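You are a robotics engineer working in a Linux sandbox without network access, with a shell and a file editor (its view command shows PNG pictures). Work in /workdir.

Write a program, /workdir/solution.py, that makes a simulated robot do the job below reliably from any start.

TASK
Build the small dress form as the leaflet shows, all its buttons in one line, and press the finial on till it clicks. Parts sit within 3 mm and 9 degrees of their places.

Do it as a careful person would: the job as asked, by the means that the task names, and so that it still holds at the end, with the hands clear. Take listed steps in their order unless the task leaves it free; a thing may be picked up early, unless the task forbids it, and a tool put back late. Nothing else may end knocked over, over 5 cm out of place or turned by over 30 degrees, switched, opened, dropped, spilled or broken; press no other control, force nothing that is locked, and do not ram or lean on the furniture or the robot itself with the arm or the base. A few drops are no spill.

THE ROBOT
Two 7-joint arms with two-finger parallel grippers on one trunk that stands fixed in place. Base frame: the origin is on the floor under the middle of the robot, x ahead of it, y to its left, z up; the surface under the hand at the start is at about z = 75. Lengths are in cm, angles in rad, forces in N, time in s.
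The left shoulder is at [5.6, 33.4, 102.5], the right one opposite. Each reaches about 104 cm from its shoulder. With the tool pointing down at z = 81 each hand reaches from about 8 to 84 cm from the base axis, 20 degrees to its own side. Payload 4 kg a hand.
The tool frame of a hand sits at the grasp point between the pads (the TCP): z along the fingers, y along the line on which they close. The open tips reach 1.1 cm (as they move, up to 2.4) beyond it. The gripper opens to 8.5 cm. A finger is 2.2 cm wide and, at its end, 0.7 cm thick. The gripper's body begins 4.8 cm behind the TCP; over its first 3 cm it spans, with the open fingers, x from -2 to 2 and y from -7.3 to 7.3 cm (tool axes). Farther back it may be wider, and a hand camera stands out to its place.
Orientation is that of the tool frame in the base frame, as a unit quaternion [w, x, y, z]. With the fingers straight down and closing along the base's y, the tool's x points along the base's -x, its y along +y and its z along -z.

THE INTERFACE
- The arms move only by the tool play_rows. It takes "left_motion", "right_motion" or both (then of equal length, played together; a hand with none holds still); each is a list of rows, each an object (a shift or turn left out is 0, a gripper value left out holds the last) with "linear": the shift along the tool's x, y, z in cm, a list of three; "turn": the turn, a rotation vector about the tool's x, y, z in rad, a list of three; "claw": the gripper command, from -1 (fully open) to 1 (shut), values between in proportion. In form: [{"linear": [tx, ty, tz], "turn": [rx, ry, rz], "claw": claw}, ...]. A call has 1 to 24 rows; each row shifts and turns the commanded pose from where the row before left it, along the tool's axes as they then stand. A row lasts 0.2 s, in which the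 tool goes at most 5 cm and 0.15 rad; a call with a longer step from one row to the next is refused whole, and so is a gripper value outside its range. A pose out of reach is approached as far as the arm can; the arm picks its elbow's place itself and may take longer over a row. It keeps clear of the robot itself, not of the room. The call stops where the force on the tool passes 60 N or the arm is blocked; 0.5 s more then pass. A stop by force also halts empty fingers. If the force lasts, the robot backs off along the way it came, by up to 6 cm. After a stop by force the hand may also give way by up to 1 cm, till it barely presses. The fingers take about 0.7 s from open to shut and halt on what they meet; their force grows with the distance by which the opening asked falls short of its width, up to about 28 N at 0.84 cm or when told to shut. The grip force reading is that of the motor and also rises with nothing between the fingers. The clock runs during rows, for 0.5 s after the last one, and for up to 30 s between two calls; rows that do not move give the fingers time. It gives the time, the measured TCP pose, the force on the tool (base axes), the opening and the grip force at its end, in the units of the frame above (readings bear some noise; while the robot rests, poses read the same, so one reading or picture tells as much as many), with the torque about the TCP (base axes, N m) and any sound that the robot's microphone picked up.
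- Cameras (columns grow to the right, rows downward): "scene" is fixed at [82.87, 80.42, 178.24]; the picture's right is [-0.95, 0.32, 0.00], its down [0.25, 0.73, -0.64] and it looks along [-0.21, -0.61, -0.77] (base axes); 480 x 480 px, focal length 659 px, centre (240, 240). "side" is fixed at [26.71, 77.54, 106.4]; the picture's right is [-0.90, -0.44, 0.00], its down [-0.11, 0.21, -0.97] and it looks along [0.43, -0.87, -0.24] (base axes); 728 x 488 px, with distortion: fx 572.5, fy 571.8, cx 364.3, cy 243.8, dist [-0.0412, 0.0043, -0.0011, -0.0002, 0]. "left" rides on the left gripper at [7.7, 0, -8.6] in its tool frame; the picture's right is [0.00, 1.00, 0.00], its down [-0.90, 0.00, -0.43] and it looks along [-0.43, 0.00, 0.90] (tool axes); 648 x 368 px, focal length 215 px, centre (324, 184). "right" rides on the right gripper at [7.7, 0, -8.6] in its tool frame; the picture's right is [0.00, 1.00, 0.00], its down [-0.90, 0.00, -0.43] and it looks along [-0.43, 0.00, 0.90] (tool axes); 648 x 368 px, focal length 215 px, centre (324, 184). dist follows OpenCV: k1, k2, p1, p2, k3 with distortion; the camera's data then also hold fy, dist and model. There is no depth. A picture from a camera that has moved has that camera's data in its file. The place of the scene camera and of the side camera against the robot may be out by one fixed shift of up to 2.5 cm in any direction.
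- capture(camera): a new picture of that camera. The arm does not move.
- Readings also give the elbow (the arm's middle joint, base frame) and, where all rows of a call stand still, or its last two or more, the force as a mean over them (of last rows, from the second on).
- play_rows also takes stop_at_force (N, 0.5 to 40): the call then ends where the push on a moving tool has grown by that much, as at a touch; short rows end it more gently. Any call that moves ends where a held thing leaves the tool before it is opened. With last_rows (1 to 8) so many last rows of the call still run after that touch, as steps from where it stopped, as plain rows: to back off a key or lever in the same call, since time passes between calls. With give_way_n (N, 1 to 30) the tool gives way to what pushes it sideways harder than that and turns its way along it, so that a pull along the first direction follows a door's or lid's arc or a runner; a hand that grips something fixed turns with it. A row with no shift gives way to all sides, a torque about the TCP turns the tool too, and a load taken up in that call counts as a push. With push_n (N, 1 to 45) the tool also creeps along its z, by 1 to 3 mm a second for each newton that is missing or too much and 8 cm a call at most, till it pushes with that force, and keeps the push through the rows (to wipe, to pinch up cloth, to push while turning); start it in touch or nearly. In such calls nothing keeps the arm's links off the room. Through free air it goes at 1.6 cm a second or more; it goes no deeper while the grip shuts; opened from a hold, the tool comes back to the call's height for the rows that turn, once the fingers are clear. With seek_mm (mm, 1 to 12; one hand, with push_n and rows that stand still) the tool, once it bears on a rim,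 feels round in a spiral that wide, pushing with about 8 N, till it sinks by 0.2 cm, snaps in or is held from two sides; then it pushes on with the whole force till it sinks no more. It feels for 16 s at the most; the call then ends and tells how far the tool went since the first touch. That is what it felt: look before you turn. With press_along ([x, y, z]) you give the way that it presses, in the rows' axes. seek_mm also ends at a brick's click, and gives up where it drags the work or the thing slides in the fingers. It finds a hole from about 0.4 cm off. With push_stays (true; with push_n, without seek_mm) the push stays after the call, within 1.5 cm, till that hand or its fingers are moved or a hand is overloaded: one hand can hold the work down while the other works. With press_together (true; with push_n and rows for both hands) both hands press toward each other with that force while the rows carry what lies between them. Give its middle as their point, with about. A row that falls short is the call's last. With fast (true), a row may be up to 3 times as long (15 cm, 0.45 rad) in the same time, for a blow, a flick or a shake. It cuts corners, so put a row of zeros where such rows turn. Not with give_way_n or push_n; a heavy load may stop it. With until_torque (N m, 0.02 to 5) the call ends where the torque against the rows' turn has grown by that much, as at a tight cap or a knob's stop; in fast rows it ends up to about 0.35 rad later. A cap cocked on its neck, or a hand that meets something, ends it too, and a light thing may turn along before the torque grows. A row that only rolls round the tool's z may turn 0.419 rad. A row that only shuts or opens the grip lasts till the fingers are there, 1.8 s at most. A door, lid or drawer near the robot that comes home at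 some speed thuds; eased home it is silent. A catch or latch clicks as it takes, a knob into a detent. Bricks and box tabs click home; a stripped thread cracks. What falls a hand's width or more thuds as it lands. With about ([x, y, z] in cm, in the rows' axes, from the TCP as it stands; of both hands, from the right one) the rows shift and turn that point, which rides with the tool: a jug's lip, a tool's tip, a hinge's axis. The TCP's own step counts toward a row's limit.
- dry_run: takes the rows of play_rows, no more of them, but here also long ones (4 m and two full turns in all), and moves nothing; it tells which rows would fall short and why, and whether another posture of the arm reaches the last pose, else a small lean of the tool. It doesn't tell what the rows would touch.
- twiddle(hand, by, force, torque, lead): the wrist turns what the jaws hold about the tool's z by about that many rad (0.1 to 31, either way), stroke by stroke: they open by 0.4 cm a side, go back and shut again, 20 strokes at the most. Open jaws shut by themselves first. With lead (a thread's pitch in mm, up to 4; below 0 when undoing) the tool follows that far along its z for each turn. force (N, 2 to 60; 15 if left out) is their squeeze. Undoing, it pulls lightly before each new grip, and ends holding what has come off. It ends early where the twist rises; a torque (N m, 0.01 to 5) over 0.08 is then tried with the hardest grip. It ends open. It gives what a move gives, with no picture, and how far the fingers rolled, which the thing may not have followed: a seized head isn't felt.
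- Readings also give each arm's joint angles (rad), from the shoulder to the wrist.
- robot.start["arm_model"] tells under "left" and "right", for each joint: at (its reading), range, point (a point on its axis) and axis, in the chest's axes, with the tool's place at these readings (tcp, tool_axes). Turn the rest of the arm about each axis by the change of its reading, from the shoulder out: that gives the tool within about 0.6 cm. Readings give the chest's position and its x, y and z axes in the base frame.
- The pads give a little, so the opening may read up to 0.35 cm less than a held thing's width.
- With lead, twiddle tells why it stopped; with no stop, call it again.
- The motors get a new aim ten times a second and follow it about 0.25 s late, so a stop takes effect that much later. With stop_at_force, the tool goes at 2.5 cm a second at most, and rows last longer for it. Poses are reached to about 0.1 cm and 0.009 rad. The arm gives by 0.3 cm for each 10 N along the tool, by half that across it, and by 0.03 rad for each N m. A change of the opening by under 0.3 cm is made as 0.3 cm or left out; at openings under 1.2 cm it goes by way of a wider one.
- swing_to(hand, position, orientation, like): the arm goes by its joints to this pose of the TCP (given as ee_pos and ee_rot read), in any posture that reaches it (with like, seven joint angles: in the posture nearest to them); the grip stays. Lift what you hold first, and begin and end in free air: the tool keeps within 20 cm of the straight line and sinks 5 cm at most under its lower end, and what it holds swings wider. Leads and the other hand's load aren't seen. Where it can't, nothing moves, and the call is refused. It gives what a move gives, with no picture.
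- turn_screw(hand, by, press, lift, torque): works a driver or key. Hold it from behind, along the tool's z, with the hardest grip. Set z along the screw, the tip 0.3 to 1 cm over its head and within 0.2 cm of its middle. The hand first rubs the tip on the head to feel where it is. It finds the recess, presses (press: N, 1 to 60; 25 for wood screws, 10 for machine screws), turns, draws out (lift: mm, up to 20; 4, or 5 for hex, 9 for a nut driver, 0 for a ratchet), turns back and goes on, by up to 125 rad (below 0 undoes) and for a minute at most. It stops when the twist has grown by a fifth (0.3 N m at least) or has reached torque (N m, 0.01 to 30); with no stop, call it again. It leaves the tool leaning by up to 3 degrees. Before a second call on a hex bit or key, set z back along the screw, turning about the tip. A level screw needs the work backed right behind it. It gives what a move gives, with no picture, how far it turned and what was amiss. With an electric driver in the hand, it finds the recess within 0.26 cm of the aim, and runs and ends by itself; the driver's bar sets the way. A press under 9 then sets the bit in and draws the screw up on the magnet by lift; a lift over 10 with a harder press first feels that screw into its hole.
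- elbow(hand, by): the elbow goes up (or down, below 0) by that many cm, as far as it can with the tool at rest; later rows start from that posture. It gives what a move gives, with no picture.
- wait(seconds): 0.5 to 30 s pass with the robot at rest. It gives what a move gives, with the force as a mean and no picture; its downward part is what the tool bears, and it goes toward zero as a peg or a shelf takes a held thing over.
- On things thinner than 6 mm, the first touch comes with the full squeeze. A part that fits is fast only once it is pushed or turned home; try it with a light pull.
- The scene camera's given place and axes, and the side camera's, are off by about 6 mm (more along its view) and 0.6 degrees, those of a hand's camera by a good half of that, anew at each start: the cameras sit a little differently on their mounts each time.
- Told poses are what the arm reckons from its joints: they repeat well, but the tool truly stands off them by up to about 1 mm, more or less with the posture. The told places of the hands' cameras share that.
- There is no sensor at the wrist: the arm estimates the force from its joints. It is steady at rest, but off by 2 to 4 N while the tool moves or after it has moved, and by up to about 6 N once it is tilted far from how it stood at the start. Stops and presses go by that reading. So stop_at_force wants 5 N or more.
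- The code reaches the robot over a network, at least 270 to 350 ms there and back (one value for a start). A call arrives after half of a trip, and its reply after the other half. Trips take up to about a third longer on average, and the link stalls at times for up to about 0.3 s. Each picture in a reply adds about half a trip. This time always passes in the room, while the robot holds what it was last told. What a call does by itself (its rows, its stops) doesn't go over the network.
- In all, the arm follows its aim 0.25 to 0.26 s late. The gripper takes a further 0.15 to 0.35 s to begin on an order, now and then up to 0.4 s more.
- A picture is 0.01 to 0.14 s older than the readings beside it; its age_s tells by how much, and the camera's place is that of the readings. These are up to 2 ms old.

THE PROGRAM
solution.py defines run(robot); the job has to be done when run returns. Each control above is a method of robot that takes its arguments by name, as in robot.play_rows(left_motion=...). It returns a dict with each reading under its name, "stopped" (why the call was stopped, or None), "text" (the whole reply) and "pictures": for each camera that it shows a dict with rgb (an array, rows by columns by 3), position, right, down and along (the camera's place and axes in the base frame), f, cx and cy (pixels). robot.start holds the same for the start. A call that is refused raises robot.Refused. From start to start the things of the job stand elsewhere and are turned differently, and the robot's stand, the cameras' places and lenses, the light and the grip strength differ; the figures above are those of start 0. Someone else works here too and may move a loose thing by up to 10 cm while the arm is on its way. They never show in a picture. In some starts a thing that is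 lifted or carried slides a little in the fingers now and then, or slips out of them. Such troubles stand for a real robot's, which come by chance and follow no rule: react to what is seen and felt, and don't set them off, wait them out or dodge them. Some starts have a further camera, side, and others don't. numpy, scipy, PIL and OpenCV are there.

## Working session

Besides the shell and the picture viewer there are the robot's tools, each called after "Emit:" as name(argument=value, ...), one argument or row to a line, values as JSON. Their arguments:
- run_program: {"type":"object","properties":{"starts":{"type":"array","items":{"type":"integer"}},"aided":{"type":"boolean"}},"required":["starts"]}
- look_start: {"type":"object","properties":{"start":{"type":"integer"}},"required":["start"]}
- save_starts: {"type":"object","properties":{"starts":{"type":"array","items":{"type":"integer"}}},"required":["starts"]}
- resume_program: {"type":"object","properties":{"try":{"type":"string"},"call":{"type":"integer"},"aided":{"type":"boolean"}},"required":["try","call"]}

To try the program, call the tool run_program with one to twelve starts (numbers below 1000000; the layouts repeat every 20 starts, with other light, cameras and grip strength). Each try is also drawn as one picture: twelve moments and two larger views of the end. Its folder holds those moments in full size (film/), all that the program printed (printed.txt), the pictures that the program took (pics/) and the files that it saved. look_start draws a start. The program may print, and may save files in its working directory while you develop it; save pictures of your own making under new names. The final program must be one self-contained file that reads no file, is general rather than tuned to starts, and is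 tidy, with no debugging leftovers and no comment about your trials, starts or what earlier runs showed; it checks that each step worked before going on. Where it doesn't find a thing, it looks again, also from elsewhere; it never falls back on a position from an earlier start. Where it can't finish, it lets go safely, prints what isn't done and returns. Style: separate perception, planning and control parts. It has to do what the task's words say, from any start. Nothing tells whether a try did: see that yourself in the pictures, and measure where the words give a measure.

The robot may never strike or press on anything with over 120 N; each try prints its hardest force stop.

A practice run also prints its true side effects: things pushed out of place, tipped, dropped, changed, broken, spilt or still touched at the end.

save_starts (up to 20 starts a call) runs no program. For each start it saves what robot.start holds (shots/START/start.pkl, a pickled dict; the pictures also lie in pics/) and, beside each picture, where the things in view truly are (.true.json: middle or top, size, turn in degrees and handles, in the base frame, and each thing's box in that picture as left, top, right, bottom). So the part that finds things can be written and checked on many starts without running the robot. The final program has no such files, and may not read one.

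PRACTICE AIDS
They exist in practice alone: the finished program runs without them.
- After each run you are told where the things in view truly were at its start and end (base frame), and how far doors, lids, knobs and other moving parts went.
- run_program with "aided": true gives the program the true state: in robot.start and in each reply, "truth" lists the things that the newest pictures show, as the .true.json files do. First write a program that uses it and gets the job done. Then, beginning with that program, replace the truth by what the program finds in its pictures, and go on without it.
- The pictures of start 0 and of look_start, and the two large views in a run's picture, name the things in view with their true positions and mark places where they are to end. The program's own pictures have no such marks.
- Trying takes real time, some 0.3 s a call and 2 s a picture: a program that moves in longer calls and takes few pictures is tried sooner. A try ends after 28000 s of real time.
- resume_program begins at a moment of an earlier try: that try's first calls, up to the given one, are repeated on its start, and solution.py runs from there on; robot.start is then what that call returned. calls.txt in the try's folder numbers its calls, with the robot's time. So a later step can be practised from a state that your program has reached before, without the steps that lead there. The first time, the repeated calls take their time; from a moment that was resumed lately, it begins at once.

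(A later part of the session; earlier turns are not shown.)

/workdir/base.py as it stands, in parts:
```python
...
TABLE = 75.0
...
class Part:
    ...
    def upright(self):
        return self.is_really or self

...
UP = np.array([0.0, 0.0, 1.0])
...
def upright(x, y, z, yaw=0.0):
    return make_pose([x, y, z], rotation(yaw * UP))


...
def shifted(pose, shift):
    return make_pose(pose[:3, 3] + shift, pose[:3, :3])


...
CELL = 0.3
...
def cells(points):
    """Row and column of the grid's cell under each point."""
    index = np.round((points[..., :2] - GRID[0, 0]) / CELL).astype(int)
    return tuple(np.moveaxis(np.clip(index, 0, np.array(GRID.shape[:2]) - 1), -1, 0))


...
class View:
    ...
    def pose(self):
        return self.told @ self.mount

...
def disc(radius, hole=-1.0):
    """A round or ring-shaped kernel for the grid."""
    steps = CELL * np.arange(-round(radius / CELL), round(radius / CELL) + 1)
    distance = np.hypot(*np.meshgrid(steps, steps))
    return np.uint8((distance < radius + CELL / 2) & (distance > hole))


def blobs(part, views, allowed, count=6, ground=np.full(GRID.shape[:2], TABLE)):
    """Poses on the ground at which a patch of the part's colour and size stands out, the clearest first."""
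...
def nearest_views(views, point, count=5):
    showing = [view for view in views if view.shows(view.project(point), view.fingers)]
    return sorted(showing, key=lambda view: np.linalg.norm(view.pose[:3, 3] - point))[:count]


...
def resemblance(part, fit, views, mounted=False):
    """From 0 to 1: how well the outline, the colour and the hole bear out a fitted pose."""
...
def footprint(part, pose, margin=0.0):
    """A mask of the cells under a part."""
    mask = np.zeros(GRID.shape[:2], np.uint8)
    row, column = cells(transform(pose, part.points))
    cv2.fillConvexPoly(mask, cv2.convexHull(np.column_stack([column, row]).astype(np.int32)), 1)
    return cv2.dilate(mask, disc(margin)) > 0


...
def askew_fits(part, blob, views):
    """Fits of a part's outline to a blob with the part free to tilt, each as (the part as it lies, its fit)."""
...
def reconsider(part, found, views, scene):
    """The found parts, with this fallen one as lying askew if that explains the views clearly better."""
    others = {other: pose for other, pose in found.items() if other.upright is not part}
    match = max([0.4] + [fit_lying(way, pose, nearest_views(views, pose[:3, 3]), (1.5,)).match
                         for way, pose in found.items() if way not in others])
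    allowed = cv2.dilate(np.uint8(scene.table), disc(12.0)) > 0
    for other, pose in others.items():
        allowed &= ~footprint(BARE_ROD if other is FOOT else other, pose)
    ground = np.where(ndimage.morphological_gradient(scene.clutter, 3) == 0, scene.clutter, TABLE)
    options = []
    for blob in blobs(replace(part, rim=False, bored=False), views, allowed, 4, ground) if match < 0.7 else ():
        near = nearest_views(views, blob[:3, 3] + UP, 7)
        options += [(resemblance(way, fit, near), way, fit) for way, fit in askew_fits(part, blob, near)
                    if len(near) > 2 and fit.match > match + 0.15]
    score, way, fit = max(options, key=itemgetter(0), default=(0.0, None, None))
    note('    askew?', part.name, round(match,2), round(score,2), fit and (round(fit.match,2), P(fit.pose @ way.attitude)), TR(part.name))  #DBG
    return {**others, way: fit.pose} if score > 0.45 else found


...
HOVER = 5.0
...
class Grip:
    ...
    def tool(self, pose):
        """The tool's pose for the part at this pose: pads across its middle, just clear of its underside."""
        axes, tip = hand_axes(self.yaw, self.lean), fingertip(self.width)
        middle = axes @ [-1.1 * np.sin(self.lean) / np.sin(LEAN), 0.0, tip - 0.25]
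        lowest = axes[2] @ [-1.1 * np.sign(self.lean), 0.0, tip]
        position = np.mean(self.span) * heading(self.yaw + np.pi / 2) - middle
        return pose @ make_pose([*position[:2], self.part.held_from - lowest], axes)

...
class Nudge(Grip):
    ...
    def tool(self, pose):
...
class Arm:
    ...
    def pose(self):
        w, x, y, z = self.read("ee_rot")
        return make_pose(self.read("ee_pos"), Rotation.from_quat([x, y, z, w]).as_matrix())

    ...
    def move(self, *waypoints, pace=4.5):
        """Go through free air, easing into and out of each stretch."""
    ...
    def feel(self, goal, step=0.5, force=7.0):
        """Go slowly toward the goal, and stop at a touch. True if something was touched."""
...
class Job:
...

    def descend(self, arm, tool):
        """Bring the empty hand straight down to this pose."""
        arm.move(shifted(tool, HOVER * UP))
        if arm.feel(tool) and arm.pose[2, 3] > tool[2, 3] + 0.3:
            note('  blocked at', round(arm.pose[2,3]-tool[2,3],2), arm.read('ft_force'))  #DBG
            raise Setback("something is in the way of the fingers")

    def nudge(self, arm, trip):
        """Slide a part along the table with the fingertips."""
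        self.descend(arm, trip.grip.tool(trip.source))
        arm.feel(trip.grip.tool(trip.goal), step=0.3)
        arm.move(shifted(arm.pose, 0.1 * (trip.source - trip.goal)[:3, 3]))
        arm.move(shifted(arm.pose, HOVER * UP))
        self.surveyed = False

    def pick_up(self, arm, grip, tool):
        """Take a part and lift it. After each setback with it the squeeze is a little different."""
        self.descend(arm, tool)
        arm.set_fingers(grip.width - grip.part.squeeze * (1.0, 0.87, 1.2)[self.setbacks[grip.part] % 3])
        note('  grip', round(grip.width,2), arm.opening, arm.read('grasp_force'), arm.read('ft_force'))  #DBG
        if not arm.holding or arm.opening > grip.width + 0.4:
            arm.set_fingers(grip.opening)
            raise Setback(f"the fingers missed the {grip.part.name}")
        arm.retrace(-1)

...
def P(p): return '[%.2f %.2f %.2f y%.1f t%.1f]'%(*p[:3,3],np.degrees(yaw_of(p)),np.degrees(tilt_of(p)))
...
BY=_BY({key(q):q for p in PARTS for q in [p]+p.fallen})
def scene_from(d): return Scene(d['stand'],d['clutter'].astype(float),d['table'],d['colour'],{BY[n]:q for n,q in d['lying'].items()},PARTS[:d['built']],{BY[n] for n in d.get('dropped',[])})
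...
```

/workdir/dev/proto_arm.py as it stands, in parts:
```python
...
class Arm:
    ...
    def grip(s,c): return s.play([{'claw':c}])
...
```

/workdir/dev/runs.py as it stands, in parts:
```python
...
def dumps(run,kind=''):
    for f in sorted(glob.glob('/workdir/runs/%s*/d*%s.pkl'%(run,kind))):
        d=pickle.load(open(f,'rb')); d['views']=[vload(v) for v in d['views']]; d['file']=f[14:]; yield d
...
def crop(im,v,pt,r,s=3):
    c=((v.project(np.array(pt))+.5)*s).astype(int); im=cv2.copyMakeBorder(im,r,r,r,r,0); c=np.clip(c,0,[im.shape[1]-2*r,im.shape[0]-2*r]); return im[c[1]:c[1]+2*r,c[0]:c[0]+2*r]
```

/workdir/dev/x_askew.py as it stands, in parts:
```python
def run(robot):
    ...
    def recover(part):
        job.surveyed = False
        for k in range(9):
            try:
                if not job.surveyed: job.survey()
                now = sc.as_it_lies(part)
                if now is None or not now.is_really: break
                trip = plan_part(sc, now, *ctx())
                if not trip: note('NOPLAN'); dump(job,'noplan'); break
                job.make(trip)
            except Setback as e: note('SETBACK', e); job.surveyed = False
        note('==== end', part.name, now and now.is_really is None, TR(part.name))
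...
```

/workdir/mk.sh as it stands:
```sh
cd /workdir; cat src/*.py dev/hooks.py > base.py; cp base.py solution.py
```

```bash
cd /workdir && for s in 11 6; do echo "=== $s"; grep -E "====|askew|SETBACK|NOPLAN|cannot| call |option|  grip|blocked" runs/031_start$s/log.txt | awk '!(/askew\?/ && / 0.0 None/ && !/ 0.4 0.0/)' | grep -v "False False" | cut -c1-165; done
```

```text
=== 11
==== case pink slice book
133.9 call 71 d 3 pink slice tip left lean 0.5 yaw 0.0 to [67.90 -19.20 80.30 y179.9 t0.0]
  grip 4.48 2.85 0.0 [0.7 1.3 1.3]
SETBACK the fingers missed the pink slice
==== case neck piece book
cannot place
==== case green slice foot
165.7 call 86 d 5 green slice tip left lean 0.0 yaw 3.14 to [59.60 10.26 75.90 y179.9 t0.0]
  grip 5.24 5.0 32.5 [ 0.3  1.5 -0.9]
    option green slice True False 0.38 [59.43 10.23 75.00 y1.0 t0.0] T[59.4, 10.3, 76.5] y180.0 t10
    option green slice True False 0.38 [59.43 10.23 75.00 y1.0 t0.0] T[59.4, 10.3, 76.5] y180.0 t10
    option green slice True False 0.38 [59.43 10.23 75.00 y1.0 t0.0] T[59.4, 10.3, 76.5] y180.0 t10
348.0 call 173 d 9 green slice shift right lean 0.5 yaw 3.14 to [47.50 -21.00 75.00 y-114.6 t0.0]
  grip 5.24 5.2 27.5 [ 1.5 -0.4  0.6]
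395.7 call 193 d 12 green slice shift right lean 0.0 yaw 0.0 to [47.50 -21.00 75.00 y-114.6 t0.0]
  grip 5.24 5.12 32.1 [-0.4  0.3  0. ]
438.1 call 211 d 15 green slice tip right lean 1.03 yaw 0.0 to [45.59 -22.23 79.33 y-68.2 t114.6]
SETBACK the green slice is not where it should be
==== end green slice True T[47.4, -21.3, 75.8] y76.0 t0
==== case purple slice on
598.4 call 291 d 19 purple slice tip right lean 0.0 yaw 3.14 to [45.34 -37.02 76.70 y49.0 t0.0]
  grip 4.98 4.92 32.8 [-0.2 -1.7  1.2]
    askew? purple slice 0.52 0.72 (np.float64(0.95), '[45.62 -37.88 76.18 y-128.9 t25.2]') T[45.6, -37.3, 77.0] y50.0 t26
    askew? purple slice 0.4 0.67 (np.float64(0.86), '[45.63 -37.88 76.13 y-129.3 t25.3]') T[45.6, -37.3, 77.0] y50.0 t26
898.7 call 427 d 23 purple slice tip right lean -0.25 yaw 0.0 to [55.00 -3.00 75.13 y-129.3 t0.0]
  grip 4.98 4.92 32.9 [0.  0.1 0.7]
==== end purple slice True T[54.7, -2.7, 75.8] y46.0 t0
==== case shoulder slice on
1083.6 call 516 d 27 shoulder slice tip left lean 0.0 yaw 3.14 to [54.52 32.62 76.70 y-67.4 t0.0]
  grip 3.82 3.67 32.5 [ 0.4  1.  -0.4]
    askew? shoulder slice 0.4 0.82 (np.float64(0.89), '[54.62 32.48 77.39 y100.7 t171.9]') T[54.6, 32.5, 77.6] y-67.0 t0
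    option shoulder slice True False 0.44 [54.67 32.52 75.02 y112.9 t0.0] T[54.6, 32.5, 77.6] y-67.0 t0
    option shoulder slice True False 0.44 [54.67 32.52 75.02 y112.9 t0.0] T[54.6, 32.5, 77.6] y-67.0 t0
    option shoulder slice True False 0.44 [54.67 32.52 75.02 y112.9 t0.0] T[54.6, 32.5, 77.6] y-67.0 t0
    askew? blue slice 0.4 0.0 None T[55.3, 32.1, 75.8] y55.0 t0
    askew? shoulder slice 0.64 0.88 (np.float64(0.94), '[54.61 32.52 77.51 y111.1 t174.2]') T[54.6, 32.5, 77.6] y-67.0 t0
1380.0 call 649 d 31 shoulder slice tip left lean 0.0 yaw 0.0 to [55.00 15.00 74.71 y112.9 t0.0]
  blocked at 0.55 [-0.3  0.5  0.5]
SETBACK something is in the way of the fingers
    askew? blue slice 0.4 0.0 None T[55.3, 32.1, 75.8] y55.0 t0
    askew? shoulder slice 0.4 0.86 (np.float64(0.95), '[54.69 32.52 77.45 y-31.2 t176.5]') T[54.6, 32.5, 77.6] y-67.0 t0
    option shoulder slice True False 0.42 [54.68 32.52 75.02 y113.0 t0.0] T[54.6, 32.5, 77.6] y-67.0 t0
    option shoulder slice True False 0.42 [54.68 32.52 75.02 y113.0 t0.0] T[54.6, 32.5, 77.6] y-67.0 t0
    option shoulder slice True False 0.42 [54.68 32.52 75.02 y113.0 t0.0] T[54.6, 32.5, 77.6] y-67.0 t0
    askew? blue slice 0.4 0.0 None T[55.3, 32.1, 75.8] y55.0 t0
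    askew? shoulder slice 0.63 0.86 (np.float64(0.93), '[54.68 32.52 77.53 y-83.8 t176.6]') T[54.6, 32.5, 77.6] y-67.0 t0
1662.0 call 778 d 35 shoulder slice tip left lean 0.0 yaw 3.14 to [55.00 15.00 74.64 y-67.4 t0.0]
  blocked at 0.53 [-1.5  1.4  1.3]
SETBACK something is in the way of the fingers
    askew? blue slice 0.4 0.0 None T[55.3, 32.1, 75.8] y55.0 t0
    askew? shoulder slice 0.4 0.84 (np.float64(0.92), '[54.61 32.49 77.37 y109.1 t169.3]') T[54.7, 32.5, 77.6] y-67.0 t0
    option shoulder slice True False 0.43 [54.70 32.53 75.02 y112.8 t0.0] T[54.7, 32.5, 77.6] y-67.0 t0
    option shoulder slice True False 0.43 [54.70 32.53 75.02 y112.8 t0.0] T[54.7, 32.5, 77.6] y-67.0 t0
    option shoulder slice True False 0.43 [54.70 32.53 75.02 y112.8 t0.0] T[54.7, 32.5, 77.6] y-67.0 t0
    askew? blue slice 0.4 0.0 None T[55.3, 32.1, 75.8] y55.0 t0
    askew? shoulder slice 0.64 0.87 (np.float64(0.93), '[54.69 32.53 77.52 y-75.3 t176.8]') T[54.7, 32.5, 77.6] y-67.0 t0
1950.7 call 907 d 39 shoulder slice tip left lean 0.0 yaw 3.14 to [55.00 15.00 74.65 y-67.4 t0.0]
  blocked at 0.58 [-1.7  1.4  0.7]
SETBACK something is in the way of the fingers
    askew? blue slice 0.4 0.0 None T[55.3, 32.1, 75.8] y55.0 t0
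    askew? shoulder slice 0.4 0.84 (np.float64(0.94), '[54.71 32.51 77.47 y-66.0 t173.3]') T[54.6, 32.5, 77.6] y-67.0 t0
    option shoulder slice True False 0.43 [54.70 32.51 75.01 y-67.1 t0.0] T[54.6, 32.5, 77.6] y-67.0 t0
    option shoulder slice True False 0.43 [54.70 32.51 75.01 y-67.1 t0.0] T[54.6, 32.5, 77.6] y-67.0 t0
    option shoulder slice True False 0.43 [54.70 32.51 75.01 y-67.1 t0.0] T[54.6, 32.5, 77.6] y-67.0 t0
    askew? blue slice 0.4 0.0 None T[55.3, 32.1, 75.8] y55.0 t0
    askew? shoulder slice 0.64 0.86 (np.float64(0.92), '[54.70 32.51 77.54 y-74.1 t175.1]') T[54.6, 32.5, 77.6] y-67.0 t0
2236.9 call 1036 d 43 shoulder slice tip left lean 0.0 yaw 3.14 to [55.00 15.00 74.66 y-67.4 t0.0]
  blocked at 0.52 [-0.9  1.2  1.8]
SETBACK something is in the way of the fingers
    askew? blue slice 0.4 0.0 None T[55.3, 32.1, 75.8] y55.0 t0
    askew? shoulder slice 0.4 0.85 (np.float64(0.93), '[54.59 32.47 77.40 y109.9 t168.6]') T[54.6, 32.5, 77.6] y-67.0 t0
    option shoulder slice True False 0.42 [54.68 32.52 75.02 y112.8 t0.0] T[54.6, 32.5, 77.6] y-67.0 t0
    option shoulder slice True False 0.42 [54.68 32.52 75.02 y112.8 t0.0] T[54.6, 32.5, 77.6] y-67.0 t0
    option shoulder slice True False 0.42 [54.68 32.52 75.02 y112.8 t0.0] T[54.6, 32.5, 77.6] y-67.0 t0
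    askew? blue slice 0.4 0.0 None T[55.3, 32.1, 75.8] y55.0 t0
    askew? shoulder slice 0.64 0.85 (np.float64(0.91), '[54.69 32.52 77.54 y-68.6 t175.4]') T[54.6, 32.5, 77.6] y-67.0 t0
2520.4 call 1165 d 47 shoulder slice tip left lean 0.0 yaw 3.14 to [55.00 15.00 74.66 y-67.5 t0.0]
  blocked at 0.48 [-0.4  0.8  0.6]
SETBACK something is in the way of the fingers
    askew? blue slice 0.4 0.0 None T[55.3, 32.1, 75.8] y55.0 t0
    askew? shoulder slice 0.4 0.85 (np.float64(0.94), '[54.69 32.50 77.48 y-67.2 t173.7]') T[54.6, 32.5, 77.6] y-67.0 t0
    option shoulder slice True False 0.43 [54.68 32.53 75.02 y113.0 t0.0] T[54.6, 32.5, 77.6] y-67.0 t0
    option shoulder slice True False 0.43 [54.68 32.53 75.02 y113.0 t0.0] T[54.6, 32.5, 77.6] y-67.0 t0
    option shoulder slice True False 0.43 [54.68 32.53 75.02 y113.0 t0.0] T[54.6, 32.5, 77.6] y-67.0 t0
    askew? blue slice 0.4 0.0 None T[55.3, 32.1, 75.8] y55.0 t0
    askew? shoulder slice 0.64 0.85 (np.float64(0.92), '[54.62 32.50 77.53 y121.9 t175.5]') T[54.6, 32.5, 77.6] y-67.0 t0
2804.0 call 1294 d 51 shoulder slice tip left lean 0.0 yaw 0.0 to [55.00 15.00 74.67 y112.9 t0.0]
  blocked at 0.55 [-2.4  1.9  0.5]
SETBACK something is in the way of the fingers
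    askew? blue slice 0.4 0.0 None T[55.3, 32.1, 75.8] y55.0 t0
    askew? shoulder slice 0.4 0.84 (np.float64(0.93), '[54.59 32.47 77.39 y105.3 t169.4]') T[54.6, 32.5, 77.6] y-67.0 t0
    option shoulder slice True False 0.43 [54.67 32.53 75.01 y-66.9 t0.0] T[54.6, 32.5, 77.6] y-67.0 t0
    option shoulder slice True False 0.43 [54.67 32.53 75.01 y-66.9 t0.0] T[54.6, 32.5, 77.6] y-67.0 t0
    option shoulder slice True False 0.43 [54.67 32.53 75.01 y-66.9 t0.0] T[54.6, 32.5, 77.6] y-67.0 t0
    askew? blue slice 0.4 0.0 None T[55.3, 32.1, 75.8] y55.0 t0
    askew? shoulder slice 0.63 0.87 (np.float64(0.93), '[54.58 32.51 77.52 y112.2 t173.7]') T[54.6, 32.5, 77.6] y-67.0 t0
3083.0 call 1423 d 55 shoulder slice tip left lean 0.0 yaw 0.0 to [55.00 15.00 74.72 y112.8 t0.0]
  blocked at 0.53 [-0.1  1.1  0.9]
SETBACK something is in the way of the fingers
    askew? blue slice 0.4 0.0 None T[55.3, 32.1, 75.8] y55.0 t0
    askew? shoulder slice 0.4 0.86 (np.float64(0.96), '[54.68 32.50 77.44 y-57.5 t173.7]') T[54.6, 32.5, 77.6] y-67.0 t0
    option shoulder slice True False 0.44 [54.67 32.52 75.02 y113.0 t0.0] T[54.6, 32.5, 77.6] y-67.0 t0
    option shoulder slice True False 0.44 [54.67 32.52 75.02 y113.0 t0.0] T[54.6, 32.5, 77.6] y-67.0 t0
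    option shoulder slice True False 0.44 [54.67 32.52 75.02 y113.0 t0.0] T[54.6, 32.5, 77.6] y-67.0 t0
    askew? blue slice 0.4 0.0 None T[55.3, 32.1, 75.8] y55.0 t0
    askew? shoulder slice 0.64 0.87 (np.float64(0.93), '[54.60 32.51 77.48 y111.2 t176.1]') T[54.6, 32.5, 77.6] y-67.0 t0
3367.5 call 1555 d 59 shoulder slice tip left lean 0.0 yaw 0.0 to [55.00 15.00 74.71 y112.8 t0.0]
  blocked at 0.59 [-1.1  1.1  0.6]
SETBACK something is in the way of the fingers
    askew? blue slice 0.4 0.0 None T[55.3, 32.1, 75.8] y55.0 t0
    askew? shoulder slice 0.4 0.84 (np.float64(0.92), '[54.50 32.44 77.43 y109.8 t159.2]') T[54.6, 32.5, 77.6] y-67.0 t0
    option shoulder slice True False 0.43 [54.66 32.55 75.02 y113.4 t0.0] T[54.6, 32.5, 77.6] y-67.0 t0
    option shoulder slice True False 0.43 [54.66 32.55 75.02 y113.4 t0.0] T[54.6, 32.5, 77.6] y-67.0 t0
    option shoulder slice True False 0.43 [54.66 32.55 75.02 y113.4 t0.0] T[54.6, 32.5, 77.6] y-67.0 t0
    askew? blue slice 0.4 0.0 None T[55.3, 32.1, 75.8] y55.0 t0
    askew? shoulder slice 0.63 0.88 (np.float64(0.94), '[54.58 32.49 77.52 y111.1 t173.3]') T[54.6, 32.5, 77.6] y-67.0 t0
3651.2 call 1684 d 63 shoulder slice tip left lean 0.0 yaw 0.0 to [55.00 15.00 74.72 y112.8 t0.0]
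  blocked at 0.54 [-1.3  1.   0.5]
SETBACK something is in the way of the fingers
==== end shoulder slice False T[54.6, 32.5, 77.6] y-67.0 t0
=== 6
==== case pink slice book
cannot place
==== case neck piece book
141.5 call 71 d 3 neck piece tip left lean 0.75 yaw 4.19 to [76.30 -24.30 80.30 y-90.0 t0.0]
  grip 2.62 2.5 30.0 [0.3 0.1 1.2]
    option neck piece True True 0.37 [88.20 -0.14 75.00 y153.3 t0.0] T[76.2, -24.3, 80.9] y87.0 t0
    option neck piece True True 0.37 [88.20 -0.14 75.00 y153.3 t0.0] T[76.2, -24.3, 80.9] y87.0 t0
    option neck piece True True 0.37 [88.20 -0.14 75.00 y153.3 t0.0] T[76.2, -24.3, 80.9] y87.0 t0
    askew? neck piece 0.4 0.47 (np.float64(0.58), '[87.54 -26.57 81.53 y-101.3 t112.5]') T[76.2, -24.3, 80.9] y87.0 t0
340.9 call 161 d 7 neck piece tip right lean 0.75 yaw 0.0 to [58.73 1.86 71.46 y174.5 t37.2]
  grip 2.62 0.66 0.1 [-1.1 -1.7 -0.9]
SETBACK the fingers missed the neck piece
    option neck piece True True 0.35 [88.17 -0.16 75.00 y153.2 t0.0] T[76.2, -24.3, 80.9] y87.0 t0
    option neck piece True True 0.35 [88.17 -0.16 75.00 y153.2 t0.0] T[76.2, -24.3, 80.9] y87.0 t0
    option neck piece True True 0.35 [88.17 -0.16 75.00 y153.2 t0.0] T[76.2, -24.3, 80.9] y87.0 t0
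    askew? neck piece 0.4 0.0 None T[76.2, -24.3, 80.9] y87.0 t0
    option neck piece True True 0.35 [88.29 -0.05 75.00 y-23.9 t0.0] T[76.2, -24.3, 80.9] y87.0 t0
    option neck piece True True 0.41 [88.14 31.42 75.00 y-165.8 t0.0] T[76.2, -24.3, 80.9] y87.0 t0
    option neck piece True True 0.35 [88.29 -0.05 75.00 y-23.9 t0.0] T[76.2, -24.3, 80.9] y87.0 t0
    option neck piece True True 0.41 [88.14 31.42 75.00 y-165.8 t0.0] T[76.2, -24.3, 80.9] y87.0 t0
    askew? neck piece 0.4 0.0 None T[76.2, -24.3, 80.9] y87.0 t0
==== end neck piece None T[76.2, -24.3, 80.9] y87.0 t0
==== case green slice foot
644.5 call 293 d 11 green slice tip left lean 0.0 yaw 3.14 to [63.82 -9.50 75.90 y179.9 t0.0]
  grip 5.24 5.03 22.1 [2.2 0.6 2.1]
    option green slice True False 0.45 [63.81 -9.37 75.00 y174.3 t0.0] T[63.7, -9.6, 76.5] y180.0 t10
    option green slice True False 0.45 [63.81 -9.37 75.00 y174.3 t0.0] T[63.7, -9.6, 76.5] y180.0 t10
    option green slice True False 0.45 [63.81 -9.37 75.00 y174.3 t0.0] T[63.7, -9.6, 76.5] y180.0 t10
    askew? neck piece 0.4 0.44 (np.float64(0.57), '[87.08 -26.27 82.68 y-100.3 t112.4]') T[76.2, -24.3, 80.9] y87.0 t0
    option green slice True False 0.48 [63.81 -9.34 75.00 y-5.8 t0.0] T[63.7, -9.6, 76.5] y180.0 t10
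    option neck piece True True 0.39 [88.12 31.46 75.00 y-172.2 t0.0] T[76.2, -24.3, 80.9] y87.0 t0
    option neck piece True True 0.39 [88.12 31.46 75.00 y-172.2 t0.0] T[76.2, -24.3, 80.9] y87.0 t0
    askew? neck piece 0.4 0.0 None T[76.2, -24.3, 80.9] y87.0 t0
==== end green slice True T[63.7, -9.6, 76.5] y180.0 t10
==== case purple slice on
956.6 call 427 d 15 purple slice tip right lean 0.0 yaw 3.14 to [75.91 -34.93 76.70 y84.3 t0.0]
SETBACK the purple slice is not where it should be
==== case shoulder slice on
978.9 call 436 d 17 shoulder slice tip left lean 0.25 yaw 0.0 to [66.94 28.49 76.70 y148.8 t0.0]
  grip 3.82 3.63 29.2 [ 0.2 -1.1 -0.6]
    option green slice True False 0.4 [63.80 -9.36 75.00 y-6.6 t0.0] T[63.7, -9.6, 76.5] y180.0 t10
    option neck piece True True 0.37 [88.22 -0.13 75.00 y153.3 t0.0] T[76.2, -24.3, 80.9] y87.0 t0
    option green slice True False 0.4 [63.80 -9.36 75.00 y-6.6 t0.0] T[63.7, -9.6, 76.5] y180.0 t10
    option neck piece True True 0.37 [88.22 -0.13 75.00 y153.3 t0.0] T[76.2, -24.3, 80.9] y87.0 t0
    option green slice True False 0.4 [63.80 -9.36 75.00 y-6.6 t0.0] T[63.7, -9.6, 76.5] y180.0 t10
    option neck piece True True 0.37 [88.22 -0.13 75.00 y153.3 t0.0] T[76.2, -24.3, 80.9] y87.0 t0
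    askew? shoulder slice 0.4 0.88 (np.float64(0.97), '[67.15 28.41 76.74 y149.0 t2.5]') T[67.0, 28.4, 77.6] y149.0 t0
    askew? neck piece 0.4 0.0 None T[76.2, -24.3, 80.9] y87.0 t0
    option shoulder slice True False 0.54 [67.15 28.39 75.01 y-30.5 t0.0] T[67.0, 28.4, 77.6] y149.0 t0
    option green slice True False 0.48 [63.81 -9.36 75.00 y-6.0 t0.0] T[63.7, -9.6, 76.5] y180.0 t10
    option neck piece True True 0.35 [88.29 -0.06 75.00 y-25.7 t0.0] T[76.2, -24.3, 80.9] y87.0 t0
    option shoulder slice True False 0.54 [67.15 28.39 75.01 y-30.5 t0.0] T[67.0, 28.4, 77.6] y149.0 t0
    option neck piece True True 0.35 [88.29 -0.06 75.00 y-25.7 t0.0] T[76.2, -24.3, 80.9] y87.0 t0
    option neck piece True True 0.43 [88.13 31.51 75.00 y-177.4 t0.0] T[76.2, -24.3, 80.9] y87.0 t0
    askew? blue slice 0.4 0.0 None T[65.8, 28.5, 75.8] y-89.0 t0
    askew? neck piece 0.4 0.0 None T[76.2, -24.3, 80.9] y87.0 t0
1290.7 call 569 d 21 shoulder slice shift left lean 0.0 yaw 3.14 to [67.00 27.00 75.00 y114.6 t0.0]
  blocked at 1.04 [ 1.9 -0.4  1.5]
SETBACK something is in the way of the fingers
    option green slice True False 0.42 [63.79 -9.36 75.00 y-6.1 t0.0] T[63.7, -9.6, 76.5] y180.0 t10
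    option green slice True False 0.42 [63.79 -9.36 75.00 y-6.1 t0.0] T[63.7, -9.6, 76.5] y180.0 t10
    option green slice True False 0.42 [63.79 -9.36 75.00 y-6.1 t0.0] T[63.7, -9.6, 76.5] y180.0 t10
    askew? blue slice 0.4 0.0 None T[65.8, 28.5, 75.8] y-89.0 t0
    askew? shoulder slice 0.4 0.88 (np.float64(0.98), '[67.16 28.41 76.74 y148.9 t1.8]') T[67.1, 28.4, 77.6] y149.0 t0
    askew? neck piece 0.4 0.0 None T[76.2, -24.3, 80.9] y87.0 t0
    option shoulder slice True False 0.55 [67.17 28.38 75.01 y149.2 t0.0] T[67.1, 28.4, 77.6] y149.0 t0
    option green slice True False 0.49 [63.80 -9.36 74.99 y174.6 t0.0] T[63.7, -9.6, 76.5] y180.0 t10
    option shoulder slice True False 0.55 [67.17 28.38 75.01 y149.2 t0.0] T[67.1, 28.4, 77.6] y149.0 t0
    option neck piece True True 0.4 [88.15 31.40 75.00 y-166.5 t0.0] T[76.2, -24.3, 80.9] y87.0 t0
    askew? blue slice 0.4 0.0 None T[65.8, 28.5, 75.8] y-89.0 t0
    askew? neck piece 0.4 0.0 None T[76.2, -24.3, 80.9] y87.0 t0
1596.4 call 699 d 25 shoulder slice shift left lean 0.0 yaw 0.0 to [67.00 27.00 75.00 y114.6 t0.0]
SETBACK the shoulder slice is not where it should be
    option green slice True False 0.44 [63.78 -9.37 75.00 y-6.7 t0.0] T[63.7, -9.6, 76.5] y180.0 t10
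    option green slice True False 0.44 [63.78 -9.37 75.00 y-6.7 t0.0] T[63.7, -9.6, 76.5] y180.0 t10
    option green slice True False 0.44 [63.78 -9.37 75.00 y-6.7 t0.0] T[63.7, -9.6, 76.5] y180.0 t10
    askew? blue slice 0.4 0.0 None T[65.8, 28.5, 75.8] y-89.0 t0
    askew? shoulder slice 0.4 0.87 (np.float64(0.96), '[67.18 28.40 76.74 y148.9 t2.1]') T[67.1, 28.4, 77.6] y149.0 t0
    askew? neck piece 0.4 0.0 None T[76.2, -24.3, 80.9] y87.0 t0
    option shoulder slice True False 0.53 [67.17 28.38 75.01 y-30.7 t0.0] T[67.1, 28.4, 77.6] y149.0 t0
    option green slice True False 0.48 [63.80 -9.35 75.00 y-5.6 t0.0] T[63.7, -9.6, 76.5] y180.0 t10
    option shoulder slice True False 0.53 [67.17 28.38 75.01 y-30.7 t0.0] T[67.1, 28.4, 77.6] y149.0 t0
    option neck piece True True 0.4 [88.11 31.49 75.00 y-176.4 t0.0] T[76.2, -24.3, 80.9] y87.0 t0
    askew? blue slice 0.4 0.0 None T[65.8, 28.5, 75.8] y-89.0 t0
    askew? shoulder slice 0.7 0.88 (np.float64(0.94), '[67.14 28.35 77.54 y-45.2 t170.1]') T[67.1, 28.4, 77.6] y149.0 t0
    askew? neck piece 0.4 0.0 None T[76.2, -24.3, 80.9] y87.0 t0
1898.3 call 825 d 29 shoulder slice tip left lean 0.0 yaw 3.14 to [59.50 4.50 74.76 y-31.2 t0.0]
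  blocked at 0.46 [ 1.8 -0.6  0.8]
SETBACK something is in the way of the fingers
    option green slice True False 0.45 [63.78 -9.36 75.00 y-6.4 t0.0] T[63.7, -9.6, 76.5] y180.0 t10
    option neck piece True True 0.36 [88.18 -0.14 75.00 y152.7 t0.0] T[76.2, -24.3, 80.9] y87.0 t0
    option neck piece True True 0.35 [87.33 -5.96 75.00 y120.4 t0.0] T[76.2, -24.3, 80.9] y87.0 t0
    option green slice True False 0.45 [63.78 -9.36 75.00 y-6.4 t0.0] T[63.7, -9.6, 76.5] y180.0 t10
    option neck piece True True 0.36 [88.18 -0.14 75.00 y152.7 t0.0] T[76.2, -24.3, 80.9] y87.0 t0
    option neck piece True True 0.35 [87.33 -5.96 75.00 y120.4 t0.0] T[76.2, -24.3, 80.9] y87.0 t0
    option neck piece True True 0.36 [88.18 -0.14 75.00 y152.7 t0.0] T[76.2, -24.3, 80.9] y87.0 t0
    askew? blue slice 0.4 0.0 None T[65.8, 28.5, 75.8] y-89.0 t0
    askew? shoulder slice 0.4 0.87 (np.float64(0.96), '[67.19 28.42 76.73 y148.8 t1.5]') T[67.1, 28.4, 77.6] y149.0 t0
    askew? neck piece 0.4 0.0 None T[76.2, -24.3, 80.9] y87.0 t0
    option shoulder slice True False 0.53 [67.19 28.40 75.01 y-30.8 t0.0] T[67.1, 28.4, 77.6] y149.0 t0
    option green slice True False 0.51 [63.79 -9.35 75.00 y173.6 t0.0] T[63.7, -9.6, 76.5] y180.0 t10
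    option shoulder slice True False 0.53 [67.19 28.40 75.01 y-30.8 t0.0] T[67.1, 28.4, 77.6] y149.0 t0
    option neck piece True True 0.4 [88.13 31.52 75.00 y-178.6 t0.0] T[76.2, -24.3, 80.9] y87.0 t0
    askew? blue slice 0.4 0.0 None T[65.8, 28.5, 75.8] y-89.0 t0
    askew? shoulder slice 0.69 0.9 (np.float64(0.96), '[67.16 28.35 77.54 y140.2 t169.4]') T[67.1, 28.4, 77.6] y149.0 t0
    askew? neck piece 0.4 0.45 (np.float64(0.55), '[85.91 -26.41 81.78 y86.8 t66.8]') T[76.2, -24.3, 80.9] y87.0 t0
2208.8 call 955 d 33 shoulder slice tip left lean 0.0 yaw 0.0 to [59.50 4.50 74.77 y148.8 t0.0]
  blocked at 0.46 [ 2.5 -0.1  1.5]
SETBACK something is in the way of the fingers
    option green slice True False 0.38 [63.81 -9.30 75.00 y171.6 t0.0] T[63.7, -9.6, 76.5] y180.0 t10
    option neck piece True True 0.37 [88.18 -0.13 75.00 y153.7 t0.0] T[76.2, -24.3, 80.9] y87.0 t0
    option green slice True False 0.38 [63.81 -9.30 75.00 y171.6 t0.0] T[63.7, -9.6, 76.5] y180.0 t10
    option neck piece True True 0.37 [88.18 -0.13 75.00 y153.7 t0.0] T[76.2, -24.3, 80.9] y87.0 t0
    option neck piece True True 0.37 [88.18 -0.13 75.00 y153.7 t0.0] T[76.2, -24.3, 80.9] y87.0 t0
    askew? blue slice 0.4 0.0 None T[65.8, 28.5, 75.8] y-89.0 t0
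    askew? shoulder slice 0.4 0.88 (np.float64(0.97), '[67.21 28.45 76.72 y-31.2 t2.9]') T[67.1, 28.4, 77.6] y149.0 t0
    askew? neck piece 0.4 0.0 None T[76.2, -24.3, 80.9] y87.0 t0
    option shoulder slice True False 0.55 [67.20 28.42 75.01 y149.1 t0.0] T[67.1, 28.4, 77.6] y149.0 t0
    option green slice True False 0.45 [63.82 -9.32 75.00 y173.5 t0.0] T[63.7, -9.6, 76.5] y180.0 t10
    option neck piece True True 0.36 [88.29 -0.05 75.00 y-25.0 t0.0] T[76.2, -24.3, 80.9] y87.0 t0
    option shoulder slice True False 0.55 [67.20 28.42 75.01 y149.1 t0.0] T[67.1, 28.4, 77.6] y149.0 t0
    option neck piece True True 0.36 [88.29 -0.05 75.00 y-25.0 t0.0] T[76.2, -24.3, 80.9] y87.0 t0
    option neck piece True True 0.41 [88.12 31.46 75.00 y-173.5 t0.0] T[76.2, -24.3, 80.9] y87.0 t0
    askew? blue slice 0.4 0.0 None T[65.8, 28.5, 75.8] y-89.0 t0
    askew? neck piece 0.4 0.0 None T[76.2, -24.3, 80.9] y87.0 t0
2517.6 call 1085 d 37 shoulder slice shift left lean 0.0 yaw 0.0 to [67.00 27.00 75.00 y114.6 t0.0]
  blocked at 1.04 [ 1.5 -0.1  1.7]
SETBACK something is in the way of the fingers
    option green slice True False 0.44 [63.79 -9.36 75.00 y-6.0 t0.0] T[63.7, -9.6, 76.5] y180.0 t10
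    option neck piece True True 0.36 [88.20 -0.10 75.00 y152.8 t0.0] T[76.2, -24.3, 80.9] y87.0 t0
    option green slice True False 0.44 [63.79 -9.36 75.00 y-6.0 t0.0] T[63.7, -9.6, 76.5] y180.0 t10
    option neck piece True True 0.36 [88.20 -0.10 75.00 y152.8 t0.0] T[76.2, -24.3, 80.9] y87.0 t0
    option green slice True False 0.44 [63.79 -9.36 75.00 y-6.0 t0.0] T[63.7, -9.6, 76.5] y180.0 t10
    option neck piece True True 0.36 [88.20 -0.10 75.00 y152.8 t0.0] T[76.2, -24.3, 80.9] y87.0 t0
    askew? blue slice 0.4 0.0 None T[65.8, 28.5, 75.8] y-89.0 t0
    askew? shoulder slice 0.4 0.87 (np.float64(0.95), '[67.22 28.43 76.72 y148.9 t1.1]') T[67.1, 28.4, 77.6] y149.0 t0
    askew? neck piece 0.4 0.48 (np.float64(0.56), '[86.27 -26.38 81.04 y87.4 t67.4]') T[76.2, -24.3, 80.9] y87.0 t0
    option shoulder slice True False 0.56 [67.22 28.41 75.01 y149.1 t0.0] T[67.1, 28.4, 77.6] y149.0 t0
    option green slice True False 0.48 [63.80 -9.35 75.00 y-5.6 t0.0] T[63.7, -9.6, 76.5] y180.0 t10
    option neck piece True True 0.36 [88.18 -0.09 75.00 y156.1 t0.0] T[76.2, -24.3, 80.9] y87.0 t0
    option green slice True False 0.48 [63.80 -9.35 75.00 y-5.6 t0.0] T[63.7, -9.6, 76.5] y180.0 t10
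    option neck piece True True 0.37 [88.17 31.41 75.00 y-165.8 t0.0] T[76.2, -24.3, 80.9] y87.0 t0
    option neck piece True True 0.36 [88.18 -0.09 75.00 y156.1 t0.0] T[76.2, -24.3, 80.9] y87.0 t0
    option neck piece True True 0.37 [88.17 31.41 75.00 y-165.8 t0.0] T[76.2, -24.3, 80.9] y87.0 t0
    askew? blue slice 0.4 0.0 None T[65.8, 28.5, 75.8] y-89.0 t0
    askew? neck piece 0.4 0.0 None T[76.2, -24.3, 80.9] y87.0 t0
2820.4 call 1215 d 41 shoulder slice shift left lean 0.0 yaw 0.0 to [67.00 27.00 75.00 y114.6 t0.0]
  blocked at 1.04 [1.9 0.7 2. ]
SETBACK something is in the way of the fingers
    option green slice True False 0.48 [63.79 -9.38 75.00 y-5.2 t0.0] T[63.7, -9.6, 76.5] y180.0 t10
    option neck piece True True 0.36 [88.19 -0.12 75.00 y153.1 t0.0] T[76.2, -24.3, 80.9] y87.0 t0
    option green slice True False 0.48 [63.79 -9.38 75.00 y-5.2 t0.0] T[63.7, -9.6, 76.5] y180.0 t10
    option neck piece True True 0.36 [88.19 -0.12 75.00 y153.1 t0.0] T[76.2, -24.3, 80.9] y87.0 t0
    option neck piece True True 0.36 [88.19 -0.12 75.00 y153.1 t0.0] T[76.2, -24.3, 80.9] y87.0 t0
    askew? blue slice 0.4 0.0 None T[65.8, 28.5, 75.8] y-89.0 t0
    askew? shoulder slice 0.4 0.88 (np.float64(0.97), '[67.22 28.43 76.76 y148.9 t2.2]') T[67.1, 28.4, 77.6] y149.0 t0
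    askew? neck piece 0.4 0.0 None T[76.2, -24.3, 80.9] y87.0 t0
    option shoulder slice True False 0.57 [67.24 28.39 75.01 y-30.9 t0.0] T[67.1, 28.4, 77.6] y149.0 t0
    option green slice True False 0.52 [63.81 -9.35 75.00 y174.8 t0.0] T[63.7, -9.6, 76.5] y180.0 t10
    option neck piece True True 0.36 [88.18 -0.09 75.00 y156.3 t0.0] T[76.2, -24.3, 80.9] y87.0 t0
    option green slice True False 0.52 [63.81 -9.35 75.00 y174.8 t0.0] T[63.7, -9.6, 76.5] y180.0 t10
    option neck piece True True 0.41 [88.15 31.47 75.00 y-175.1 t0.0] T[76.2, -24.3, 80.9] y87.0 t0
    option neck piece True True 0.36 [88.18 -0.09 75.00 y156.3 t0.0] T[76.2, -24.3, 80.9] y87.0 t0
    option neck piece True True 0.41 [88.15 31.47 75.00 y-175.1 t0.0] T[76.2, -24.3, 80.9] y87.0 t0
    askew? blue slice 0.4 0.0 None T[65.8, 28.5, 75.8] y-89.0 t0
    askew? neck piece 0.4 0.0 None T[76.2, -24.3, 80.9] y87.0 t0
3121.9 call 1345 d 45 shoulder slice shift left lean 0.0 yaw 3.14 to [67.00 27.00 75.00 y114.6 t0.0]
SETBACK the shoulder slice is not where it should be
    option green slice True False 0.39 [63.79 -9.35 75.00 y173.3 t0.0] T[63.7, -9.6, 76.5] y180.0 t10
    option green slice True False 0.39 [63.79 -9.35 75.00 y173.3 t0.0] T[63.7, -9.6, 76.5] y180.0 t10
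    option green slice True False 0.39 [63.79 -9.35 75.00 y173.3 t0.0] T[63.7, -9.6, 76.5] y180.0 t10
    askew? blue slice 0.4 0.0 None T[65.8, 28.5, 75.8] y-89.0 t0
    askew? shoulder slice 0.4 0.86 (np.float64(0.94), '[67.23 28.42 76.73 y149.0 t1.6]') T[67.1, 28.4, 77.6] y149.0 t0
    askew? neck piece 0.4 0.48 (np.float64(0.56), '[87.15 -26.33 80.67 y-89.4 t21.1]') T[76.2, -24.3, 80.9] y87.0 t0
    option shoulder slice True False 0.55 [67.23 28.40 75.01 y149.2 t0.0] T[67.1, 28.4, 77.6] y149.0 t0
    option green slice True False 0.46 [63.80 -9.34 75.00 y-6.1 t0.0] T[63.7, -9.6, 76.5] y180.0 t10
    option shoulder slice True False 0.55 [67.23 28.40 75.01 y149.2 t0.0] T[67.1, 28.4, 77.6] y149.0 t0
    option neck piece True True 0.41 [88.17 31.41 75.00 y-164.4 t0.0] T[76.2, -24.3, 80.9] y87.0 t0
    askew? blue slice 0.4 0.0 None T[65.8, 28.5, 75.8] y-89.0 t0
    askew? neck piece 0.4 0.0 None T[76.2, -24.3, 80.9] y87.0 t0
3426.3 call 1471 d 49 shoulder slice shift left lean 0.0 yaw 0.0 to [67.00 27.00 75.00 y114.6 t0.0]
SETBACK the shoulder slice is not where it should be
    option green slice True False 0.47 [63.78 -9.40 75.00 y-4.1 t0.0] T[63.7, -9.6, 76.5] y180.0 t10
    option green slice True False 0.47 [63.78 -9.40 75.00 y-4.1 t0.0] T[63.7, -9.6, 76.5] y180.0 t10
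    askew? blue slice 0.4 0.0 None T[65.8, 28.5, 75.8] y-89.0 t0
    askew? shoulder slice 0.4 0.88 (np.float64(0.97), '[67.22 28.42 76.73 y148.9 t2.0]') T[67.1, 28.4, 77.6] y149.0 t0
    askew? neck piece 0.4 0.0 None T[76.2, -24.3, 80.9] y87.0 t0
    option green slice True False 0.55 [63.80 -9.38 75.00 y-4.5 t0.0] T[63.7, -9.6, 76.5] y180.0 t10
    option shoulder slice True False 0.55 [67.23 28.39 75.01 y-31.0 t0.0] T[67.1, 28.4, 77.6] y149.0 t0
    option neck piece True True 0.37 [88.20 -0.09 75.00 y154.9 t0.0] T[76.2, -24.3, 80.9] y87.0 t0
    option neck piece True True 0.4 [88.36 31.79 75.00 y95.9 t0.0] T[76.2, -24.3, 80.9] y87.0 t0
    option neck piece True True 0.37 [88.20 -0.09 75.00 y154.9 t0.0] T[76.2, -24.3, 80.9] y87.0 t0
    option neck piece True True 0.4 [88.36 31.79 75.00 y95.9 t0.0] T[76.2, -24.3, 80.9] y87.0 t0
    askew? blue slice 0.4 0.0 None T[65.8, 28.5, 75.8] y-89.0 t0
    askew? neck piece 0.4 0.44 (np.float64(0.55), '[87.04 -26.69 82.65 y-101.9 t112.7]') T[76.2, -24.3, 80.9] y87.0 t0
3728.4 call 1600 d 53 shoulder slice shift left lean 0.0 yaw 3.14 to [67.00 27.00 75.00 y114.6 t0.0]
  blocked at 1.03 [ 3.7 -1.   1.1]
SETBACK something is in the way of the fingers
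==== end shoulder slice False T[67.1, 28.4, 77.6] y149.0 t0
```

```bash
cd /workdir && cat > t.py <<'EOF'
from dev.runs import *
import base; base.note=print
run='031_start6'
d=list(dumps(run,'survey'))[2]
sc=scene_from(d); V=d['views']; c=np.array([76.2,-24.3,80.9]); part=BY['neck piece']
print(d['file'],len(V),sc.clutter[cells(c)], ndimage.distance_transform_edt(~sc.table)[cells(c)]*CELL)
ground = np.where(ndimage.morphological_gradient(sc.clutter, 3) == 0, sc.clutter, TABLE)
allowed = cv2.dilate(np.uint8(sc.table), disc(12.0)) > 0
for o,q in sc.lying.items():
    if o.upright is not part: allowed&=~footprint(o,q)
for b in blobs(replace(part,rim=False,bored=False),V,allowed,12,ground): print(P(b))
near=nearest_views(V,c,7)
for way,fit in askew_fits(part,upright(*c[:2],80.2),near):
    if fit.match>.5: print(round(fit.match,2),round(resemblance(way,fit,near),2),P(fit.pose@way.attitude))
ims=[cv2.resize(crop(up(gam(v.rgb[...,::-1]),3),v,c,170),(200,200)) for v in near]
cv2.imwrite('v.png',np.hstack(ims))
EOF
python t.py; python -m dev.slips 02 01 2>&1 | tail -45 | cut -c1-170
```

```text
031_start6/d009_survey.pkl 24 80.1875 0.0
[78.59 -25.17 80.19 y22.2 t0.0]
[88.45 -7.63 75.00 y-84.1 t0.0]
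[86.78 -26.58 80.19 y-88.7 t0.0]
[88.06 -5.93 75.00 y-78.6 t0.0]
[88.16 -0.71 75.00 y80.0 t0.0]
[83.53 -27.42 80.19 y85.2 t0.0]
[77.12 -24.70 80.19 y-20.8 t0.0]
[87.09 -24.99 80.19 y72.3 t0.0]
[87.79 -2.89 75.00 y86.8 t0.0]
[83.69 -25.90 80.19 y83.9 t0.0]
[76.19 -10.63 75.00 y79.7 t0.0]
[88.50 3.76 75.00 y-78.8 t0.0]
0.5 0.31 [75.48 -23.84 81.08 y55.4 t85.4]
0.67 0.36 [76.40 -24.43 80.32 y-173.7 t14.2]
0.8 0.44 [76.28 -24.30 80.33 y-121.5 t4.5]
0.51 0.34 [76.61 -24.52 81.14 y-121.6 t92.1]
s/019_start9 neck ring mount 1.03 lift/carry thud ['row 7'] tilt 0 z 75.4 moved 5
/021_start13 hip disc mount 1.03 lift/carry  ['row 5'] tilt 0 z 75.4 moved 0
/021_start13 red slice shift 0.0 lift/carry  ['row 5'] tilt 0 z 75.8 moved 1
/021_start13 red slice shift 0.0 lift/carry  ['row 5'] tilt 0 z 75.8 moved 1
/021_start13 red slice shift 0.0 lift/carry  ['row 5'] tilt 0 z 75.8 moved 2
/021_start13 red slice shift 0.0 lift/carry  ['row 5'] tilt 0 z 75.8 moved 1
/021_start15 green slice mount 1.03 lift/carry  ['row 5'] tilt 0 z 75.8 moved 4
/024_start13 shoulder slice mount 1.03 at rod thud ['row 6'] tilt 0 z 76.0 moved 30
/025_start16 hip disc mount 1.03 lift/carry  ['row 5'] tilt 0 z 75.4 moved 0
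/025_start16 teal slice shift -0.2 lift/carry  ['row 4'] tilt 0 z 75.8 moved 0
/025_start16 teal slice shift 0.0 lift/carry  ['row 5'] tilt 0 z 75.8 moved 1
/025_start16 teal slice shift 0.0 lift/carry  ['row 5'] tilt 0 z 75.8 moved 0
/025_start16 teal slice shift 0.0 lift/carry  ['row 5'] tilt 0 z 75.8 moved 0
/025_start16 teal slice shift 0.0 lift/carry  ['row 1'] tilt 0 z 75.8 moved 0
/025_start17 yellow slice shift 0.75 lift/carry  ['row 6'] tilt 180 z 75.8 moved 15
/025_start17 teal slice mount 1.03 at rod  ['row 4'] tilt 0 z 91.5 moved 22
/025_start17 neck piece mount 1.03 lift/carry  ['row 5'] tilt 0 z 75.7 moved 0
/025_start19 teal slice shift 0.0 lift/carry  ['row 5'] tilt 0 z 75.8 moved 1
/025_start19 teal slice shift 0.0 lift/carry  ['row 5'] tilt 0 z 75.8 moved 1
/025_start19 teal slice shift 0.0 lift/carry  ['row 5'] tilt 0 z 75.8 moved 1
/025_start19 teal slice shift 0.0 lift/carry  ['row 5'] tilt 0 z 75.8 moved 1
/025_start19 teal slice shift 0.0 lift/carry  ['row 5'] tilt 0 z 75.8 moved 1
/025_start60 red slice mount 1.03 lift/carry  ['row 5'] tilt 0 z 75.8 moved 0
/027_start13 yellow slice shift 0.0 lift/carry  ['row 10'] tilt 0 z 75.8 moved 4
/027_start16 teal slice shift -0.2 lift/carry  ['row 5'] tilt 0 z 75.8 moved 1
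028_start100 pink slice shift 0.25 lift/carry  ['row 10'] tilt 0 z 75.8 moved 10
028_start106 pink slice mount 1.03 lift/carry  ['row 5'] tilt 0 z 75.8 moved 0
028_start106 shoulder slice mount 1.03 at rod thud ['row 6'] tilt 121 z 76.6 moved 17
028_start110 pink slice shift 0.0 lift/carry  ['row 5'] tilt 0 z 75.8 moved 0
028_start110 orange slice shift 0.0 lift/carry  ['row 7'] tilt 0 z 75.8 moved 36
028_start110 teal slice mount 1.03 lift/carry thud ['row 8'] tilt 0 z 75.8 moved 8
028_start111 teal slice shift 0.0 lift/carry  ['row 5'] tilt 0 z 75.8 moved 1
028_start111 shoulder slice mount 1.03 lift/carry  ['row 5'] tilt 106 z 76.7 moved 1
```

View /workdir/v.png

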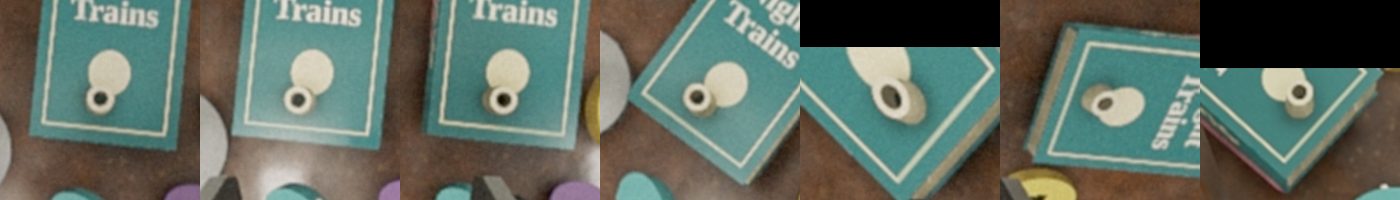

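```bash
cd /workdir && cat > /tmp/e.py <<'EOF'
import sys; sys.path.insert(0,'/workdir')
from dev.sub import *
sub('33_find','match = max([0.4] + [fit_lying','match = max([0.5] + [fit_lying')
sub('60_job','''    def descend(self, arm, tool):
        """Bring the empty hand straight down to this pose."""
        arm.move(shifted(tool, HOVER * UP))
        if arm.feel(tool) and arm.pose[2, 3] > tool[2, 3] + 0.3:
''','''    def descend(self, arm, part, tool):
        """Bring the empty hand straight down to this pose. Beside a fallen part it may meet what that lies on."""
        arm.move(shifted(tool, HOVER * UP))
        if arm.feel(tool) and arm.pose[2, 3] > tool[2, 3] + (1.7 if part.is_really else 0.3):
''')
sub('60_job','self.descend(arm, trip.grip.tool(trip.source))','self.descend(arm, trip.grip.part, trip.grip.tool(trip.source))')
sub('60_job','self.descend(arm, tool)\n','self.descend(arm, grip.part, tool)\n')
EOF
python /tmp/e.py && sh mk.sh && sed -i "s/^CASES = .*/CASES = [('shoulder slice', 'on', ('blue slice', 1.0, 1.0)), ('red slice', 'book', 0), ('orange slice', 'book', 0), ('turned column', 'book', 0)]/; s/range(9)/range(6)/; s/> 5.5$/> 4.5/" dev/x_askew.py && cat base.py dev/x_askew.py > solution.py; grep -n "fingers missed" -B6 runs/031_start11/log.txt | head -12 | cut -c1-170
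```

```text
3-rod fits [(0.88, 174), (0.87, 176), (0.85, 177), (0.78, 160), (0.78, 111), (0.76, 117)]
4-rod [67.60 10.25 99.57 y174.7 t0.1] 0.88 T[67.6, 10.2, 87.2] y175.0 t0
5-==== case pink slice book
6-133.9 call 71 d 3 pink slice tip left lean 0.5 yaw 0.0 to [67.90 -19.20 80.30 y179.9 t0.0]
7-  spot pink slice moved [0.12 0.02] score 0.74 0.89 [65.28 24.66 75.02 y175.3 t0.0] T[65.3, 24.6, 75.8] y175.0 t0
8-  grip 4.48 2.85 0.0 [0.7 1.3 1.3]
9:SETBACK the fingers missed the pink slice
```

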